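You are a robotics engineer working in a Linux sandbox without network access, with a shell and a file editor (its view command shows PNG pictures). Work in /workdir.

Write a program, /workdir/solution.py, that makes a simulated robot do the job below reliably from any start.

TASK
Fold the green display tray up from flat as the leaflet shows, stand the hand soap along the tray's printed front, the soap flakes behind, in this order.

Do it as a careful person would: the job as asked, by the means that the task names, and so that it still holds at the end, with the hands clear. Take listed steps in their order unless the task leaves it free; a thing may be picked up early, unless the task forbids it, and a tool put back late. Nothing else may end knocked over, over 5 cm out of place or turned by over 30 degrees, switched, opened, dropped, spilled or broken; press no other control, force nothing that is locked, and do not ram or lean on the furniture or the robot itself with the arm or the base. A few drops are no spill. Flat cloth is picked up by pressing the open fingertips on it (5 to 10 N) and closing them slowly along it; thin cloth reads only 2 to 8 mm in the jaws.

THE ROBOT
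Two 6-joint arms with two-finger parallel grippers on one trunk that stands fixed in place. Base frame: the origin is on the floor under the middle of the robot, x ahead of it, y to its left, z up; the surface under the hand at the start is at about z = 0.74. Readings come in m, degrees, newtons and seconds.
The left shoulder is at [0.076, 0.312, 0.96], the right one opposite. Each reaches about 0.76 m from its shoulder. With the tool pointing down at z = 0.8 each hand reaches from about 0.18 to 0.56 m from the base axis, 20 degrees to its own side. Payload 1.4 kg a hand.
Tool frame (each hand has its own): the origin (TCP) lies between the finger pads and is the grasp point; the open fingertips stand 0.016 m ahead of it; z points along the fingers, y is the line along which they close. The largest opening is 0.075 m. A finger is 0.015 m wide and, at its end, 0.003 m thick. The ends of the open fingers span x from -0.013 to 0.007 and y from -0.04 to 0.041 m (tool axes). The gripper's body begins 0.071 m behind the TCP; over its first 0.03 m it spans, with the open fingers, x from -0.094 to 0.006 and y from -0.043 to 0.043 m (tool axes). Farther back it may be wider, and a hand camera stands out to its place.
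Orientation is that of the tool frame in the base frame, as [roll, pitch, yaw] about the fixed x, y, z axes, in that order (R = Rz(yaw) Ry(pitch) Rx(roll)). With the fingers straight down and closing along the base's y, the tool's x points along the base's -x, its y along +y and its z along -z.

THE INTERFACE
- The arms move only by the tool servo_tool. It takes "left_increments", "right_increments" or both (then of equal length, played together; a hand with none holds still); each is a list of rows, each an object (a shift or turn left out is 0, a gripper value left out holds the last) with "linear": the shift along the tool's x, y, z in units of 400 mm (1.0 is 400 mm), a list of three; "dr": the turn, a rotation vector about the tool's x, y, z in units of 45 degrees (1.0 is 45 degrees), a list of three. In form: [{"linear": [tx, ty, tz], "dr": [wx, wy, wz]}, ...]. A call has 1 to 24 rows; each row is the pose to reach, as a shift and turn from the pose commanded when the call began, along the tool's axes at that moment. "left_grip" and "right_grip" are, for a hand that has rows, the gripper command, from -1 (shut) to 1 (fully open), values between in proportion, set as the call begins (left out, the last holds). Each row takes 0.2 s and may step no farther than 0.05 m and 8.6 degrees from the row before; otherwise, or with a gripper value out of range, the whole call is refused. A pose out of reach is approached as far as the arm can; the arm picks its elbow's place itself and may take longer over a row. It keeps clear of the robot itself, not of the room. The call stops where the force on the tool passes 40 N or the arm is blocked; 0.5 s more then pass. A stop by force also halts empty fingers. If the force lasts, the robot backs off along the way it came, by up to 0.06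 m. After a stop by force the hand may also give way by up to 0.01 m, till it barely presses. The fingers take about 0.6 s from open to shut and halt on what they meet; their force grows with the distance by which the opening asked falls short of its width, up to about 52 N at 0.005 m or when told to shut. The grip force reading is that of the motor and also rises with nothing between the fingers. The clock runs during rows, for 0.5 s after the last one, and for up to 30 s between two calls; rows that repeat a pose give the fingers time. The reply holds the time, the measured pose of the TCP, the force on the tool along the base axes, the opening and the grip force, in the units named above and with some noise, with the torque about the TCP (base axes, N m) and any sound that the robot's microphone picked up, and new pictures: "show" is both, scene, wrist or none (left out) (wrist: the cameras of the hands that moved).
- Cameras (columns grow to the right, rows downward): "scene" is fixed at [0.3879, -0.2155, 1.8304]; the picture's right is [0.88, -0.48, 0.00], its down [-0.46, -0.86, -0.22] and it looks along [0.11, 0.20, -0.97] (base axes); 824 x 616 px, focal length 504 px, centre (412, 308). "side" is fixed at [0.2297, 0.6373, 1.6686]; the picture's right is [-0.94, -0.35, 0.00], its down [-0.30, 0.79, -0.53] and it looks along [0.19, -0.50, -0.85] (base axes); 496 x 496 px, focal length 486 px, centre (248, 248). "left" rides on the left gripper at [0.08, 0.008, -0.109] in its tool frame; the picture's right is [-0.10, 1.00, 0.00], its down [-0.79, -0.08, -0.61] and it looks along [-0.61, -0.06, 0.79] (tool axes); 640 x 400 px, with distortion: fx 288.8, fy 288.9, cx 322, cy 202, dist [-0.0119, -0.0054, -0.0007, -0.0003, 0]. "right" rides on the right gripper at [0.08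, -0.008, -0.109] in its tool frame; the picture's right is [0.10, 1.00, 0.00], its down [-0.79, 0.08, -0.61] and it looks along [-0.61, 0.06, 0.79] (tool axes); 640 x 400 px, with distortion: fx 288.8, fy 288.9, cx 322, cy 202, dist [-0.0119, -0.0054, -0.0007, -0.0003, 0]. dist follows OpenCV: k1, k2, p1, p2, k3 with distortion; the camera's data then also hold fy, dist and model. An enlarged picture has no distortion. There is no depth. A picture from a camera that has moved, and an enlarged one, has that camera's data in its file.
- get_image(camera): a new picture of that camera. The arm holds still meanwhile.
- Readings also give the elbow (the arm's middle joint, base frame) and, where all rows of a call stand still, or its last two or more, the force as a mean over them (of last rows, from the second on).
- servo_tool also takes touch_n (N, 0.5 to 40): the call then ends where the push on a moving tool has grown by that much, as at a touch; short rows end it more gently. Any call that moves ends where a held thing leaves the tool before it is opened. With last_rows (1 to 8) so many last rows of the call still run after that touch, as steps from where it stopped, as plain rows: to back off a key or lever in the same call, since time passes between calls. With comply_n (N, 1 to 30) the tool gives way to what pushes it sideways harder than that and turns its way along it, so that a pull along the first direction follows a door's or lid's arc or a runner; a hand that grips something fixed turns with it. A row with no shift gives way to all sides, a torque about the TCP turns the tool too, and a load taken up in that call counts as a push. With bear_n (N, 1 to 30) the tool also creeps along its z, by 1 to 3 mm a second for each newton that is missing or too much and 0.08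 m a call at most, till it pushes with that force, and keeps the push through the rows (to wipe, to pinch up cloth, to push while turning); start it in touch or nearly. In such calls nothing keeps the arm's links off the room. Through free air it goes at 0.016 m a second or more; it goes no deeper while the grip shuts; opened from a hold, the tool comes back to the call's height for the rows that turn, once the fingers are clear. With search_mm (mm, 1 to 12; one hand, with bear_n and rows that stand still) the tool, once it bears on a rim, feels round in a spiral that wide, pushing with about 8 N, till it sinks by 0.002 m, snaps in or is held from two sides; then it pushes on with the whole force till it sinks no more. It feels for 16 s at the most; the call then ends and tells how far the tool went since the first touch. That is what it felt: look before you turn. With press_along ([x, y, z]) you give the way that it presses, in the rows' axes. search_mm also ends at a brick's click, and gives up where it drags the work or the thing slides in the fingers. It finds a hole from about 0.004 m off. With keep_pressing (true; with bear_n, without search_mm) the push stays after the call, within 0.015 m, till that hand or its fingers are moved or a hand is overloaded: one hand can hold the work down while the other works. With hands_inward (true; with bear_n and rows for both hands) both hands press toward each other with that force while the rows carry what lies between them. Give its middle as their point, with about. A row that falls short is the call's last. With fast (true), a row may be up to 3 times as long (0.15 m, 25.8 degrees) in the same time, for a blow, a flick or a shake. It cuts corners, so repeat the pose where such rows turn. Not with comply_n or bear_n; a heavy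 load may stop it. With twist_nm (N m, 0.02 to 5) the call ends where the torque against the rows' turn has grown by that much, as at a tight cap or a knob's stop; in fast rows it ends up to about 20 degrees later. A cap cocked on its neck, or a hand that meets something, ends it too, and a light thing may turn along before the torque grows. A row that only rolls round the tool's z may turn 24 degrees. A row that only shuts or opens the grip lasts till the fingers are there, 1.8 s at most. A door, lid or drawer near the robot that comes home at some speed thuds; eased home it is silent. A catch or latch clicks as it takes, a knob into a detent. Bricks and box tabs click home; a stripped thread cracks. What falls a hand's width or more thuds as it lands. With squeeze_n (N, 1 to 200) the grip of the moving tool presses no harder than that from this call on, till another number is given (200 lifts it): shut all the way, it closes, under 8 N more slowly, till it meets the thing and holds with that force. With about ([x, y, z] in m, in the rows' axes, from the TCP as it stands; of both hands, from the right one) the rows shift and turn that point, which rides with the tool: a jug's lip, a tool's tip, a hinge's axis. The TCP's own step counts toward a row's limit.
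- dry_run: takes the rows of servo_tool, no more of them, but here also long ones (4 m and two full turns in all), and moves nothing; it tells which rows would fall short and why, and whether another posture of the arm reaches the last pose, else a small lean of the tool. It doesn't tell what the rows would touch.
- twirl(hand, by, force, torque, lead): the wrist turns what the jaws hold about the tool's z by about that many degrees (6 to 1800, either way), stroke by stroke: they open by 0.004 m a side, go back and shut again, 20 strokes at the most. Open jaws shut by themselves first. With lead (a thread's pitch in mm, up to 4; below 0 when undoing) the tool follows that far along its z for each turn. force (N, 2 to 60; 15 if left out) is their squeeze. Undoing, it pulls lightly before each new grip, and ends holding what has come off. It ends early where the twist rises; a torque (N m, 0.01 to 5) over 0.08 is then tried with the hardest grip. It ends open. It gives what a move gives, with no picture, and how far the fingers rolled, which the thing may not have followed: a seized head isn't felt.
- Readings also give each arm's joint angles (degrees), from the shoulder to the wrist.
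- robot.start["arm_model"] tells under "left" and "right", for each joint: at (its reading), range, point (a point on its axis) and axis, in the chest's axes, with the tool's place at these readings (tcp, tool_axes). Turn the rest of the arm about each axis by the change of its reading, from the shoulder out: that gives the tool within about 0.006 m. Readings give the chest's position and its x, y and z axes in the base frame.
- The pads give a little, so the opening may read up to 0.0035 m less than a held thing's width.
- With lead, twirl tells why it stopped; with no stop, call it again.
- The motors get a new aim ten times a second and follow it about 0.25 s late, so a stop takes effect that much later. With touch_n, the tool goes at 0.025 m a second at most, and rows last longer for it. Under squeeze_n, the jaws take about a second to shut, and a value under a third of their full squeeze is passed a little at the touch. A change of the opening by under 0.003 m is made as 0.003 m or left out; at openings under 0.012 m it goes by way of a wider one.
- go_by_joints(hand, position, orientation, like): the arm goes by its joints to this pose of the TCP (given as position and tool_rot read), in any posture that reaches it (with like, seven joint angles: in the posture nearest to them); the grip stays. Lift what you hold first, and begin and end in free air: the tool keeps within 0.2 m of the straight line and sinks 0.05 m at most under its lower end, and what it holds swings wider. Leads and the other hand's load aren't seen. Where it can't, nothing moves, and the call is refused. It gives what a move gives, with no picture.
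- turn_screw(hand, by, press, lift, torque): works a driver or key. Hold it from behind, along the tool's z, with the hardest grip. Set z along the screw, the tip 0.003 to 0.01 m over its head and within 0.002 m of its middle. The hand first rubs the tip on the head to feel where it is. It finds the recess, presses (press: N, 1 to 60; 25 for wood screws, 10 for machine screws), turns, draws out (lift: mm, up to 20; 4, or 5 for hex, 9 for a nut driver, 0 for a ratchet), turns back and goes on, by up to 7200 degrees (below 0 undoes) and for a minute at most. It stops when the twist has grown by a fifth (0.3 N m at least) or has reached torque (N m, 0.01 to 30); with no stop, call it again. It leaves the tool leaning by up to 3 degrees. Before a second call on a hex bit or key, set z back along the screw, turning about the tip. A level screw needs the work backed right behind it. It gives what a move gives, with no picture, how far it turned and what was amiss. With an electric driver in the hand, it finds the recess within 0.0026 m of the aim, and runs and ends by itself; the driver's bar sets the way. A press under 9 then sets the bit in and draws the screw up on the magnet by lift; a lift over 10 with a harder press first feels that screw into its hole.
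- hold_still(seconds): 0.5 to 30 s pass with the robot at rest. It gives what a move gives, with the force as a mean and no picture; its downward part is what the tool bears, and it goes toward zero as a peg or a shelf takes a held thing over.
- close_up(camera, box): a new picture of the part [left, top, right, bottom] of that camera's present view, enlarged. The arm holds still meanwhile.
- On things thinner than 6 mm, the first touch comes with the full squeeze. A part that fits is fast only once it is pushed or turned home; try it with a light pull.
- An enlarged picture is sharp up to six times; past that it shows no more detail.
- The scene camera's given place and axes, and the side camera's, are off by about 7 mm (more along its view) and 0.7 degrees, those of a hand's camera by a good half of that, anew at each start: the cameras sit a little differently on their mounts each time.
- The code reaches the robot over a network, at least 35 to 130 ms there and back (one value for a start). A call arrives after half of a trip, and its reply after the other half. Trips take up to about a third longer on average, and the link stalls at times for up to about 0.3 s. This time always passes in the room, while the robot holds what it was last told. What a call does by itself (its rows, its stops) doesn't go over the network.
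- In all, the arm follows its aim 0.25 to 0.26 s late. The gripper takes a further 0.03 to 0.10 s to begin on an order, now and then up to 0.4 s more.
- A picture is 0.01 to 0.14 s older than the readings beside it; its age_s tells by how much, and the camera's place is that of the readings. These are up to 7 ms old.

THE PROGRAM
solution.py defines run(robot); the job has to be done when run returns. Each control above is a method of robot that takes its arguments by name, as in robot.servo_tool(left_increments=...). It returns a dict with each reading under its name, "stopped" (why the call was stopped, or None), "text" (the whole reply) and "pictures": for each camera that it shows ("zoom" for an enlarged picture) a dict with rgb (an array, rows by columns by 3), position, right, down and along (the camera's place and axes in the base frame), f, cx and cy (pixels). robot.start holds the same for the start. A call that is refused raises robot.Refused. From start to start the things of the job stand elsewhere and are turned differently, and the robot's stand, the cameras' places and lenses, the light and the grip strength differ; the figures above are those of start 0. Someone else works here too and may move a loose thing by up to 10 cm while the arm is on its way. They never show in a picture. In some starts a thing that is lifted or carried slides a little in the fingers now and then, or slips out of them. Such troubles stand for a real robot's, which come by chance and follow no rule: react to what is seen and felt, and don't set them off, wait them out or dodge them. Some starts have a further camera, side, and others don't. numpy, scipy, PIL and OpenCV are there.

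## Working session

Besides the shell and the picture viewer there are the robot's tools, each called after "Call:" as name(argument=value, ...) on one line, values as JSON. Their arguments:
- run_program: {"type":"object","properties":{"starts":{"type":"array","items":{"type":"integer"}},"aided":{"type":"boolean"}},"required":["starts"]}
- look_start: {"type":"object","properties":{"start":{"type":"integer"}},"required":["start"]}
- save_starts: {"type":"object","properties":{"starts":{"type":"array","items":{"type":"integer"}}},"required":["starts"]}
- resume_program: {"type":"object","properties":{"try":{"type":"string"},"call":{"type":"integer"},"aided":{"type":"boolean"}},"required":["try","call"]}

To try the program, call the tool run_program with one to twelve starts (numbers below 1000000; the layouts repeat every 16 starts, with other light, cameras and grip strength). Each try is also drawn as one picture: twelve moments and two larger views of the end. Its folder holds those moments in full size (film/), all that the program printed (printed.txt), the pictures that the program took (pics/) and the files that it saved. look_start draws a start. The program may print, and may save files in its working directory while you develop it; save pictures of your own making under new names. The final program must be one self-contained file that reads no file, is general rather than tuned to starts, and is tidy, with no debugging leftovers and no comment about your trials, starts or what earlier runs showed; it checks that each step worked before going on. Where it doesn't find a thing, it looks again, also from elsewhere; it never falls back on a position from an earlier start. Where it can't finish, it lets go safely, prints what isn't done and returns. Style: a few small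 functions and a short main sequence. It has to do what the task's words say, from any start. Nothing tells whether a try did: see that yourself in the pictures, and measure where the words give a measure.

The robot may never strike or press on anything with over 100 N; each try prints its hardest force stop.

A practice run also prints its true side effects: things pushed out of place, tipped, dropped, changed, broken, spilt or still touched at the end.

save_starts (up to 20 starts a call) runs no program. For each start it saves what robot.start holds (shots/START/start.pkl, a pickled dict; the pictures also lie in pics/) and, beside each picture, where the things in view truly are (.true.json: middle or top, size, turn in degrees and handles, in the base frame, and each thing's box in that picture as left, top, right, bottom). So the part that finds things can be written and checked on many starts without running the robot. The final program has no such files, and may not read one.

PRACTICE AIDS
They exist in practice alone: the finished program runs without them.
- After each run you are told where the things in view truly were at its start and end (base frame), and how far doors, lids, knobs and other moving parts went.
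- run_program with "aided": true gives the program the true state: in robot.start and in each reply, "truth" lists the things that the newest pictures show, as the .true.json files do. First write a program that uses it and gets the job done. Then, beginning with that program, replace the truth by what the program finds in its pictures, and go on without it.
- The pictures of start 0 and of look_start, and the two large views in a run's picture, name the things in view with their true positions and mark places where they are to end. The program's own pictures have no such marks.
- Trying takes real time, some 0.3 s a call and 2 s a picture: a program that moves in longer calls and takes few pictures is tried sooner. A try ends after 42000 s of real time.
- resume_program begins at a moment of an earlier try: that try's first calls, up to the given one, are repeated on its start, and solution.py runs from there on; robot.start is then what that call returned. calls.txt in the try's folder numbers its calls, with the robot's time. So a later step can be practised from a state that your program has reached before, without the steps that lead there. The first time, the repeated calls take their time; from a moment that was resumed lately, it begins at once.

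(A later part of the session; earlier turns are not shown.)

```bash
cd /workdir && ls && wc -l src/*.py dev/*.py && cat src/a_geom.py src/b_blank.py src/d_arm.py
```

```text
dev
mk.sh
pics
runs
shots
solution.py
src
start0
v
    78 src/a_geom.py
    79 src/b_blank.py
   177 src/c_vision.py
   192 src/d_arm.py
    36 src/e_tray.py
   166 src/f_fold.py
    38 src/g_boxes.py
    22 dev/an1.py
    18 dev/an2.py
    24 dev/an3.py
    16 dev/an4.py
    21 dev/an5.py
    14 dev/an6.py
    22 dev/an7.py
    26 dev/an8.py
    92 dev/dbg.py
    24 dev/e1.py
    35 dev/e2.py
    30 dev/e3.py
    19 dev/e4.py
    34 dev/e5.py
    47 dev/e6.py
    26 dev/geo.py
   134 dev/lib0.py
   152 dev/lib1.py
   178 dev/lib2.py
    20 dev/mock.py
    14 dev/mont.py
    11 dev/off.py
    60 dev/sim2.py
    28 dev/t1.py
    20 dev/t2.py
    56 dev/t3.py
    28 dev/top.py
    11 dev/x1.py
    14 dev/x10.py
    12 dev/x11.py
     8 dev/x12.py
    18 dev/x2.py
    22 dev/x3.py
    15 dev/x4.py
    25 dev/x5.py
    15 dev/x6.py
    14 dev/x7.py
    22 dev/x8.py
    13 dev/x9.py
  2126 total
"""Fold the display tray from its flat blank and stand the soap and the soap flakes in it."""
import itertools

import cv2
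import numpy as np
from scipy.spatial.transform import Rotation

X, Y, Z = np.eye(3)
TABLE = 0.74
HANDS = ('left', 'right')
SIDE = {'left': 1, 'right': -1}


class Trouble(Exception):
    """A step that cannot be carried out."""


# ---------------------------------------------------------------- geometry

def sind(deg):
    return np.sin(np.radians(deg))


def cosd(deg):
    return np.cos(np.radians(deg))


def wrap(deg, period=360):
    return (deg + period / 2) % period - period / 2


def unit(v):
    return np.asarray(v, float) / np.linalg.norm(v)


def rot(axis, deg):
    return cv2.Rodrigues(np.asarray(axis, float) * np.radians(deg))[0]


def rotvec(R):
    return Rotation.from_matrix(R).as_rotvec()


def pose(R=np.eye(3), p=(0, 0, 0)):
    T = np.eye(4)
    T[:3, :3], T[:3, 3] = R, p
    return T


def on_table(x, y, yaw):
    return pose(rot(Z, yaw), (x, y, TABLE))


def yaw_of(T):
    return np.degrees(np.arctan2(T[1, 0], T[0, 0]))


def inv(T):
    return pose(T[:3, :3].T, -T[:3, :3].T @ T[:3, 3])


def apply(T, points):
    return np.asarray(points, float) @ T[:3, :3].T + T[:3, 3]


def raised(T, dz):
    return pose(T[:3, :3], T[:3, 3] + dz * Z)


def blend(A, B, s):
    turn = cv2.Rodrigues(rotvec(A[:3, :3].T @ B[:3, :3]) * s)[0]
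    return pose(A[:3, :3] @ turn, A[:3, 3] + (B[:3, 3] - A[:3, 3]) * s)


def apart(A, B):
    """Distance in metres and in degrees between two poses."""
    return np.array([np.linalg.norm(A[:3, 3] - B[:3, 3]),
                     np.degrees(np.linalg.norm(rotvec(A[:3, :3].T @ B[:3, :3])))])


# ---------------------------------------------------------------- the blank
# Tray frame: origin on the table under the floor's middle, x across the tray, y along it.
# A flap is named by its kind and by the signs of the sides that it lies on.

CARD = 0.003
HALF_WIDTH, HALF_LENGTH, WALL = 0.0615, 0.1084, 0.052
EAR_HINGE, TOP_HINGE, INNER_HINGE, FLAP_END = 0.105, 0.1613, 0.1681, 0.2184
SIGNS = (1, -1)


def rectangle(x0, x1, y0, y1):
    return np.array([(x0, y0), (x1, y0), (x1, y1), (x0, y1)], float)


def blank_panels():
    """Each panel's parent, hinge point, hinge axis and outline, as they lie flat."""
    panels = {'floor': (None, None, None, rectangle(-HALF_WIDTH, HALF_WIDTH, -HALF_LENGTH, HALF_LENGTH))}
    ear = np.array([(112, 105), (109.7, 136), (96.3, 161.5), (67, 161.5), (64, 158), (64, 105)]) / 1000
    inner = np.array([(-0.0587, INNER_HINGE), (0.0587, INNER_HINGE), (0.0558, FLAP_END), (-0.0558, FLAP_END)])
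    for s in SIGNS:
        panels['wall', s] = ('floor', s * HALF_WIDTH * X, -s * Y,
                             rectangle(HALF_WIDTH, HALF_WIDTH + WALL, -0.1054, 0.1054) * (s, 1))
    for e in SIGNS:
        for s in SIGNS:
            panels['ear', s, e] = (('wall', s), e * EAR_HINGE * Y, e * X, ear * (s, e))
        panels['outer', e] = ('floor', e * HALF_LENGTH * Y, e * X,
                              rectangle(-0.0628, 0.0628, HALF_LENGTH, TOP_HINGE) * (1, e))
        panels['top', e] = (('outer', e), e * TOP_HINGE * Y, e * X,
                            rectangle(-0.0587, 0.0587, TOP_HINGE, INNER_HINGE) * (1, e))
        panels['inner', e] = (('top', e), e * INNER_HINGE * Y, e * X, inner * (1, e))
    return panels


PANELS = blank_panels()
FLAPS = list(PANELS)[1:]
SLOTS = [rectangle(0.0195, 0.045, 0.0992, 0.1037) * (s, e) for s in SIGNS for e in SIGNS]


def panel_poses(angles):
    """Where each panel's middle plane stands in the tray frame, given the hinge angles."""
    poses = {'floor': pose(p=CARD / 2 * Z)}
    for name in FLAPS:
        parent, point, axis, _ = PANELS[name]
        R = rot(axis, angles[name])
        poses[name] = poses[parent] @ pose(R, point - R @ point)
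    return poses


def inside(outline, points):
    """Which of the plane points lie in a convex outline."""
    along = np.roll(outline, -1, 0) - outline
    d = points[:, None] - outline
    cross = along[:, 0] * d[..., 1] - along[:, 1] * d[..., 0]
    return (cross >= 0).all(1) | (cross <= 0).all(1)


def rim(outline, spacing):
    """Points along an outline, and the outward direction at each."""
    points, outward = [], []
    for a, b in zip(outline, np.roll(outline, -1, 0)):
        n = max(1, round(np.linalg.norm(b - a) / spacing))
        out = unit([b[1] - a[1], a[0] - b[0], 0])
        out *= np.sign(out[:2] @ (a - outline.mean(0)))
        points += [np.r_[a + (b - a) * (k + 0.5) / n, 0] for k in range(n)]
        outward += [out] * n
    return np.array(points), np.array(outward)


def panel_rims():
    rims = {name: rim(panel[3], 0.004) for name, panel in PANELS.items()}
    holes = [rim(slot, 0.003) for slot in SLOTS]
    rims['floor'] = (np.vstack([rims['floor'][0]] + [points for points, _ in holes]),
                     np.vstack([rims['floor'][1]] + [-out for _, out in holes]))
    return rims


RIMS = panel_rims()


# ---------------------------------------------------------------- the arms

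DOWN = np.diag([-1.0, 1.0, -1.0])
OPEN, TIP = 0.075, 0.016
CLEAR = 0.19    # height of the tool over the table at which it passes over the boxes
JOINTS = [0, 1, 3, 4, 5, 6]
STIFFNESS = np.radians([70, 70, 70, 10, 10, 10])    # N m for each degree that a joint trails its command
SLACK = np.array([0.3, 1.15, 0.75, 0.7, 0.8, 0.8])  # degrees by which friction holds a joint back


def hand_parts(width):
    """Convex parts of the hand, as points in the tool frame: the two fingers and the body."""
    finger = np.array([(6, 0, 16), (6, 4, 16), (-9, 0, 16), (-9, 4, 16), (-22, 0, 0), (-22, 7, 0), (6, 27, -52),
                       (6, 0, -72), (6, 27, -72), (-60, 0, -45), (-94, 0, -58), (-94, 24, -72)]) / 1000
    body = np.array(list(itertools.product((-94, 12), (-45, 45), (-62, -105)))) / 1000
    return [(finger + width / 2 * Y) * (1, s, 1) for s in SIGNS] + [body]


class Arm:
    """One arm. Poses are true ones: `offset` holds what the joints' readings are off by, as last seen."""

    contact = TIP * Z   # where on the tool it pushes

    def __init__(self, robot, name):
        self.robot, self.name, self.side = robot, name, SIDE[name]
        model = robot.start['arm_model'][name]
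        chest = pose(np.array(robot.start['chest axes']).T, robot.start['chest position'])
        self.zero, self.limits = np.array(model['at'])[JOINTS], np.array(model['range'])[JOINTS]
        self.points = apply(chest, np.array(model['point'])[JOINTS])
        self.axes = np.array([unit(a) for a in np.array(model['axis'])[JOINTS] @ chest[:3, :3].T])
        U, _, Vt = np.linalg.svd(np.array(model['tool_axes']).T)
        self.tool = chest @ pose(U @ Vt, model['tcp'])
        self.offset, self.slack = np.zeros(6), np.array([SLACK, SLACK])
        self.read(robot.start)
        self.mount = inv(self.chain(self.reading)[0]) @ Picture(robot.start['pictures'][name]).T
        self.forget_command()

    # kinematics

    def chain(self, q):
        """The tool's pose and the joints' points and axes at these joint angles."""
        T, points, axes = np.eye(4), [], []
        for point, axis, turn in zip(self.points, self.axes, q - self.zero):
            points.append(T[:3, :3] @ point + T[:3, 3])
            axes.append(T[:3, :3] @ axis)
            R = rot(axis, turn)
            T = T @ pose(R, point - R @ point)
        return T @ self.tool, np.array(points), np.array(axes)

    def solve(self, T, q, rounds=40, margin=1.0, lever=0.2):
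        """Joint angles near q for a tool pose, and the distance by which they miss it (turns count by `lever`)."""
        low, high = self.limits[:, 0] + margin, self.limits[:, 1] - margin
        for _ in range(rounds):
            at, points, axes = self.chain(q)
            error = np.r_[T[:3, 3] - at[:3, 3], lever * cv2.Rodrigues(T[:3, :3] @ at[:3, :3].T)[0].ravel()]
            J = np.r_[np.cross(axes, at[:3, 3] - points).T, lever * axes.T]
            for _ in range(2):
                step = np.degrees(J.T @ np.linalg.solve(J @ J.T + 1e-4 * np.eye(6), error))
                J = J * ~((q <= low) & (step < 0) | (q >= high) & (step > 0))
            if np.abs(step).max() < 0.005:
                break
            q = np.clip(q + step * min(1, 25 / np.abs(step).max()), low, high)
        return q, np.linalg.norm(error)

    @property
    def q(self):
        return self.reading + self.offset

    @property
    def T(self):
        return self.chain(self.q)[0]

    @property
    def target(self):
        return self.chain(self.aim + self.offset)[0]

    # commands

    def read(self, reply):
        turn = Rotation.from_euler('xyz', reply[self.name + '_tool_rot'], degrees=True).as_matrix()
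        angles = np.array(reply[self.name + '_joint angles'])[JOINTS]
        self.reading = self.solve(pose(turn, reply[self.name + '_position']), angles, margin=-3)[0]
        self.width = reply[self.name + '_grip_width']
        self.force = np.array(reply[self.name + '_contact_force'])
        self.reply = reply

    def forget_command(self):
        self.aim, self.commanded = self.reading, self.chain(self.reading)[0]
        self.heading, self.push = np.zeros(6), np.zeros(3)
        self.in_step = False

    def get_in_step(self):
        """In free air, give the arm a known commanded pose, which the rows are relative to."""
        T = self.chain(self.reading)[0]
        self.read(self.robot.go_by_joints(
            hand=self.name, position=T[:3, 3].tolist(), like=np.insert(self.reading, 2, 0).tolist(),
            orientation=Rotation.from_matrix(T[:3, :3]).as_euler('xyz', degrees=True).tolist()))
        self.forget_command()
        self.commanded, self.in_step = T, True

    def command(self, q, push):
        """The pose to command so that the soft arm comes to joint angles q and pushes with this force."""
        aim = q - self.offset
        self.heading = np.clip(self.heading + (aim - self.aim) / 0.1, -1, 1)
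        self.aim, self.push = aim, push
        T, points, axes = self.chain(aim)
        torque = np.cross(axes, apply(T, self.contact) - points) @ push
        lead = aim + np.where(self.heading > 0, *self.slack) * self.heading + torque / STIFFNESS
        return self.chain(np.clip(lead, self.limits[:, 0] + 0.3, self.limits[:, 1] - 0.3))[0]

    def play(self, steps, hold=1, grip=None, **options):
        """Run through (joint angles, push) steps; tells whether the arm got to the end."""
        rows = [self.commanded]
        for T in [self.command(q, push) for q, push in steps]:
            n = int(np.ceil((apart(rows[-1], T) / (0.048, 8.3)).max() + 1e-9))
            rows += [blend(rows[-1], T, (k + 1) / n) for k in range(n)]
        rows = rows[1:] + rows[-1:] * hold
        if grip is not None:
            options[self.name + '_grip'] = float(np.clip(2 * grip / OPEN - 1, -1, 1))
        for k in range(0, len(rows), 24):
            shifts = [inv(self.commanded) @ T for T in rows[k:k + 24]]
            options[self.name + '_increments'] = [
                {'linear': (D[:3, 3] / 0.4).tolist(), 'dr': (np.degrees(rotvec(D[:3, :3])) / 45).tolist()}
                for D in shifts]
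            self.read(self.robot.servo_tool(**options))
            if self.reply['stopped'] or 'out of reach' in self.reply['text']:
                note('stop', self.name, self.reply['stopped'], [l[60:200] for l in self.reply['text'].split('\n') if 'out of reach' in l])
                self.forget_command()
                return False
            self.commanded = rows[k:k + 24][-1]
        return True

    def glide(self, *stops, push=None, pace=(0.02, 6), **options):
        """Move the tool in straight lines through poses, or (pose, push) pairs; with none, stay in place."""
        q, T0, push0, steps = self.aim + self.offset, self.target, self.push, []
        for stop in stops or [self.target]:
            T, push1 = stop if isinstance(stop, tuple) else (stop, push0 if push is None else push)
            push1 = np.zeros(3) + push1
            n = int(np.ceil(max((apart(T0, T) / pace).max(), np.linalg.norm(push1 - push0) / 6, 0.1) - 1e-6))
            for k in range(1, n + 1):
                q, miss = self.solve(blend(T0, T, k / n), q)
                if miss > 0.004:
                    raise Trouble(f'the {self.name} arm cannot reach that far')
                steps.append((q, push0 + (push1 - push0) * k / n))
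            T0, push0 = T, push1
        return self.play(steps, **options)

    def swing(self, *postures, **options):
        """Move by the joints."""
        start, steps = self.aim + self.offset, []
        for q in postures:
            n = 1 + int(np.abs(q - start).max() / 7)
            steps += [(start + (q - start) * k / n, np.zeros(3)) for k in range(1, n + 1)]
            start = q
        return self.play(steps, **options)

    def lifted(self, q, height):
        """Postures that take the tool straight up to a height, tilting it where it cannot keep its direction."""
        T = self.chain(q)[0]
        postures = [q]
        for z in np.linspace(T[2, 3], max(T[2, 3], TABLE + height), 5)[1:]:
            postures.append(self.solve(raised(T, z - T[2, 3]), postures[-1], lever=0.03, margin=3)[0])
        return postures

    def travel(self, q, height=CLEAR, **options):
        """Go up, over everything on the table and down to a posture."""
        up, down = self.lifted(self.aim + self.offset, height), self.lifted(q, height)[::-1]
        over = [self.lifted(up[-1] + (down[0] - up[-1]) * s, height)[-1] for s in (0.25, 0.5, 0.75)]
        return self.swing(*up[1:], *over, *down, **options)

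    def settle(self, T=None, within=0.001):
        """Take out what the tool, in free air, stands off its target by."""
        if T is not None:
            self.glide(T)
        for _ in range(3):
            lag = self.aim - self.reading
            self.slack += 0.6 * np.clip(lag, -0.6, 0.6) * np.array([1, -1])[:, None] * [self.heading > 0.9, self.heading < -0.9]
            self.slack = np.clip(self.slack, 0.3 * SLACK, 1.8 * SLACK)
            if np.linalg.norm(apply(self.T, TIP * Z) - apply(self.target, TIP * Z)) < within:
                break
            self.heading = np.where(np.abs(lag) > 0.2 * SLACK, np.sign(lag), self.heading)
            self.glide(hold=0)

    # its camera

    def picture(self):
        picture = Picture(self.robot.get_image(camera=self.name)['pictures'][self.name])
        for part in hand_parts(self.width):
            picture.block(apply(inv(self.mount), part))
        return picture
```

```bash
cd /workdir && cat src/e_tray.py src/f_fold.py
```

```text
# ---------------------------------------------------------------- keeping track of the tray

JOINT_SPREAD = np.array([0.4, 0.5, 0.6, 1.5, 1.5, 1.5])


class Tray:
    """Where the tray is believed to stand (x, y, yaw), and its hinge angles."""

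    def __init__(self, place):
        self.place = np.array(place, float)
        self.angles = dict.fromkeys(FLAPS, 0.0)

    @property
    def T(self):
        return on_table(*self.place)

    def fit(self, arm, picture, loose, moved):
        """Fit the joints' offsets, the tray's place and the loose hinges (name: spread) to a hand's picture."""
        def model(x):
            camera = arm.chain(arm.reading + x[:6])[0] @ arm.mount
            return inv(camera) @ on_table(*x[6:9]), {**self.angles, **dict(zip(loose, x[9:]))}

        start = np.r_[arm.offset, self.place, [self.angles[name] for name in loose]]
        spread = np.r_[JOINT_SPREAD, moved, moved, 250 * moved, list(loose.values())]
        return fit_tray(picture, model, start, spread, (40, 25, 15, 8, 4, 3))

    def look(self, arm, loose={}, moved=0.005):
        x, error, share = self.fit(arm, arm.picture(), loose, moved)
        note('look', arm.name[0], 'dq', x[:6].round(1), 'tray', (x[6:8] * 1000).round(1), x[8].round(1), x[9:].round(1), error[9:].round(1), '%.2f' % share)
        if share < 0.5:
            return False
        arm.offset, self.place = x[:6], x[6:9]
        self.angles.update(zip(loose, x[9:]))
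        return True


# ---------------------------------------------------------------- folding

def pointing(tip, facing, lean=(0, 0, 0), finger=0.0):
    """The tool pointing down at `tip` with its camera toward `facing`, its top leaning by a vector of degrees.

    `finger` is the tool y of the point between the fingertips that comes to lie at `tip`.
    """
    R = rot(np.cross(Z, lean), 1) @ np.c_[facing, np.cross(facing, Z), -Z]
    return pose(R, tip - R @ (0, finger, TIP))


def astride(hinge, way, x, z, lean=0.0, finger=0.0, pitch=0.0):
    """The tool closing across a hinge (x outward), leaning inward and pitched toward its camera."""
    R = rot(Y, -lean) @ rot(X, -way * pitch) @ np.c_[way * Y, way * X, -Z]
    return hinge @ pose(R, (x, 0, z) - R @ (0, way * finger, TIP))


def stroke(arm, hinge, way, span, top, show=lambda tag: None):
    """Pin the card with one fingertip, catch the flap's edge with the other and rock the hand to bend the crease."""
    inset = OPEN - span - 0.007

    def at(lean, width=OPEN, lift=0.0):
        return astride(hinge, way, -inset, lift, lean, -width / 2)

    arm.settle(at(-2, lift=0.012), 0.002)
    arm.contact = np.array([0, -way * 0.018, TIP])
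    arm.glide(at(-2), (at(-2), -17 * Z), pace=(0.004, 6))
    arm.glide(at(-2, span + inset - 0.003), hold=3, grip=span + inset - 0.003, squeeze_n=22); show('sq')
    arm.glide(at(0, arm.width), at(4, arm.width), at(top, arm.width - 0.003), pace=(0.02, 2), grip=0.04, squeeze_n=11); show('top')
    arm.glide(at(8), push=-14 * Z, pace=(0.02, 4), grip=OPEN, squeeze_n=200)
    arm.glide((at(-2), -3 * Z), (at(-2, lift=0.012), 0))
    arm.contact = TIP * Z


def let_go(arm, height=0.04):
    arm.glide(arm.T, push=0, grip=0.05, squeeze_n=200, hold=2)
    arm.glide(arm.target @ pose(p=-height * Z))


def most_lean(arm, at, limit):
    """The largest lean, up to a limit of either sign, for which the arm reaches at(lean) clear of the trunk."""
    q, best = arm.q, 0
    for lean in np.linspace(0, limit, 11):
        T = at(lean)
        q, miss = arm.solve(T, q, 60, margin=4)
        if miss > 0.001 or apply(T, -0.185 * Z)[0] < 0.195:
            break
        best = lean
    return best


def grip_wall(arm, hinge, way, angle, lean, show=lambda tag: None):
    """Slip a finger under a wall that has begun to rise and shut the hand on its faces."""
    edge = WALL * np.array([cosd(angle), sind(angle)])
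    depth = min(0.024, edge[1] / cosd(lean))
    x, z = edge + depth * np.array([sind(lean), -cosd(lean)])
    near = min(0.03, depth * cosd(angle - lean) / sind(angle - lean) + 0.008)
    under = astride(hinge, way, x + 0.012, z, lean, 0.025)
    arm.travel(arm.solve(under @ pose(p=-(depth + 0.012) * Z), arm.q)[0], 0.05, grip=0.05)
    arm.settle(within=0.002)
    arm.glide(under, pace=(0.008, 6))
    arm.glide(astride(hinge, way, x + 0.002, z, lean, near / 2), grip=near, hold=2); show('under')
    arm.glide(hold=4, grip=0, squeeze_n=45); show('sq')
    radius = WALL - depth
    arm.glide(astride(hinge, way, -radius * sind(lean), radius * cosd(lean), lean), push=-4 * Z, hold=3); show('up')


def roll_wall(arm, hinge, way, radius, start, top, show=lambda tag: None):
    """Roll the gripped wall inward past upright and back to where it stays by itself."""
    def at(lean):
        return astride(hinge, way, -radius * sind(lean), radius * cosd(lean), lean)

    top, back = most_lean(arm, at, top), most_lean(arm, at, -15)
    arm.glide(at(start), push=-2 * Z); show('carried')
    arm.glide((at(start), -9 * Z), *map(at, np.linspace(start, top, 9)), push=-9 * Z, pace=(0.01, 5), hold=2); show('roll')
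    arm.glide(*map(at, np.linspace(top, back, 9)), push=-3 * Z); show('back')


def drag(arm, tray, goal, show=lambda tag: None):
    """Press two fingertips on the floor and slide the tray to a goal."""
    touch = pose(DOWN, (CARD + TIP) * Z)
    A, B = tray.T @ touch, on_table(*goal) @ touch
    arm.travel(arm.solve(raised(A, 0.03), arm.q)[0], grip=OPEN)
    pin(arm, A, force=12); show('pinned')
    pull = (B - A)[:3, 3]
    arm.glide(B, push=-12 * Z + 4 * pull / max(np.linalg.norm(pull), 0.02), pace=(0.01, 4)); show('moved')
    unpin(arm, 0.03)


def pin(arm, T, width=OPEN, force=20):
    arm.glide(raised(T, 0.015), grip=width)
    arm.settle(within=0.002)
    arm.glide(T, (T, -force * Z), pace=(0.005, 6))


def unpin(arm, height=0.1):
    T = arm.target
    arm.glide((T, 0), (raised(T, height), 0))


def hold_floor(arm, tray, end, back, across=-0.02, height=CLEAR):
    """Pin the floor with shut fingers, `back` from its middle and leaning away from the end that is worked on."""
    T = astride(tray.T @ pose(np.c_[end * Y, -end * X, Z], across * X), end, -back, CARD, 25)
    arm.travel(arm.solve(raised(T, 0.06), arm.q, 80)[0], height, grip=0)
    pin(arm, T, 0, 18)


def flatten_wall(arm, hinge, way, rest, show=lambda tag: None):
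    """Press a standing wall over by its edge with the back of a finger, so that it springs back to upright."""
    def touch(angle, lean):
        edge = (WALL - 0.001) * np.array([cosd(angle), 0, sind(angle)])
        return astride(hinge, way, edge[0], edge[2], lean) @ pose(p=(0, way * 0.0065, 0.009))

    def at(angle, lean, inward, down):
        return touch(angle, lean), hinge[:3, :3] @ (-inward, 0, -down)

    lean = most_lean(arm, lambda lean: touch(rest, lean), 46)
    arm.travel(arm.solve(raised(touch(rest, lean), 0.015), arm.q, 80)[0], 0.08, grip=0)
    arm.settle(within=0.002)
    path = [at(rest, lean, 0, 0), at(rest + 2, lean, 2, 7), at(92, lean, 4, 14), at(110, lean, 3, 15), at(125, lean, 2, 15)]
    arm.glide(*path, pace=(0.006, 6)); show('125')
    arm.glide(at(138, lean, 2, 16), at(150, lean - 10, 3, 19), pace=(0.006, 5)); show('150')
    arm.glide(at(162, lean - 25, 3, 22), pace=(0.006, 5), hold=2); show('flat')
    arm.glide(at(145, lean - 10, 2, 13), at(125, lean, 1, 11), at(105, lean, 1, 8), at(86, lean, 0, 2), pace=(0.008, 6)); show('back')
    arm.glide((raised(arm.target, 0.025), 0))


def fold_ear(arm, tray, side, end, show=lambda tag: None):
    """Sweep an ear inward with one finger and pinch it flat against its wall."""
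    hinge = tray.T @ pose(np.c_[side * X, side * Y, Z], side * HALF_WIDTH * X)
    out = WALL * cosd(tray.angles['wall', side])

    def at(x, y, z=0.026, lean=0, width=0.045):
        return astride(hinge @ pose(p=side * end * y * Y), side * end, out + x, z, lean, -width / 2, 38)

    arm.travel(arm.solve(at(0.022, 0.15, 0.07), arm.q, 80)[0], 0.1, grip=0.045)
    arm.settle(within=0.003)
    arm.glide(at(0.022, 0.15), at(-0.012, 0.15), pace=(0.01, 6)); show('first')
    arm.glide(at(-0.027, 0.132), at(-0.03, 0.105), pace=(0.01, 6)); show('half')
    arm.glide(at(-0.024, 0.072), pace=(0.01, 6)); show('in')
    arm.glide(at(-out, 0.072, width=0), hold=5, grip=0, squeeze_n=25); show('pinched')
    arm.glide(at(-out - 0.068, 0.072, width=0.068), grip=0.068, squeeze_n=200, pace=(0.012, 6))
    arm.glide(raised(arm.target, 0.05)); show('free')


def fold_end(arm, tray, end, show=lambda tag: None):
    """Curl an end flap up and over with one finger, then pinch it so that its tabs go into their slots."""
    hinge = tray.T @ pose(np.c_[end * Y, -end * X, Z], (-0.012, end * HALF_LENGTH, CARD / 2))

    def at(x, z, lean, width, push=(0, 0)):
        return astride(hinge, end, x / 1000, z / 1000, lean, -width / 2000), hinge[:3, :3] @ (push[0], 0, push[1])

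    arm.travel(arm.solve(at(125, 25, -45, 0)[0], arm.q, 80)[0], 0.05, grip=0)
    arm.settle(within=0.002)
    arm.glide(at(125, 1, -45, 0), at(92, 1, -45, 0), pace=(0.01, 6)); show('under')
    arm.glide(at(75, 35, -45, 0), at(50, 65, -40, 0, (-2, 0)), at(15, 80, -35, 0, (-3, 0)), pace=(0.01, 6)); show('up')
    arm.glide(at(0, 76, -30, 45, (-4, -2)), grip=0.045)
    arm.glide(at(-22, 62, -20, 45, (-4, -5)), pace=(0.008, 6)); show('over')
    arm.glide(at(-30, 44, -10, 45, (-2, -6)), pace=(0.008, 6)); show('down')
    arm.glide(at(-25, 27, 0, 34, (0, -5)), grip=0.034, pace=(0.008, 6)); show('lower')
    arm.glide(at(-18, 16, 0, 22, (0, -3)), grip=0.022, pace=(0.008, 6)); show('low')
    arm.glide(at(-8.5, 16, 0, 10), grip=0, squeeze_n=45, hold=7); show('pinched')
    arm.glide(hold=2, grip=0.03, squeeze_n=200); show('open')
    arm.glide(raised(arm.target, 0.07)); show('free')
```

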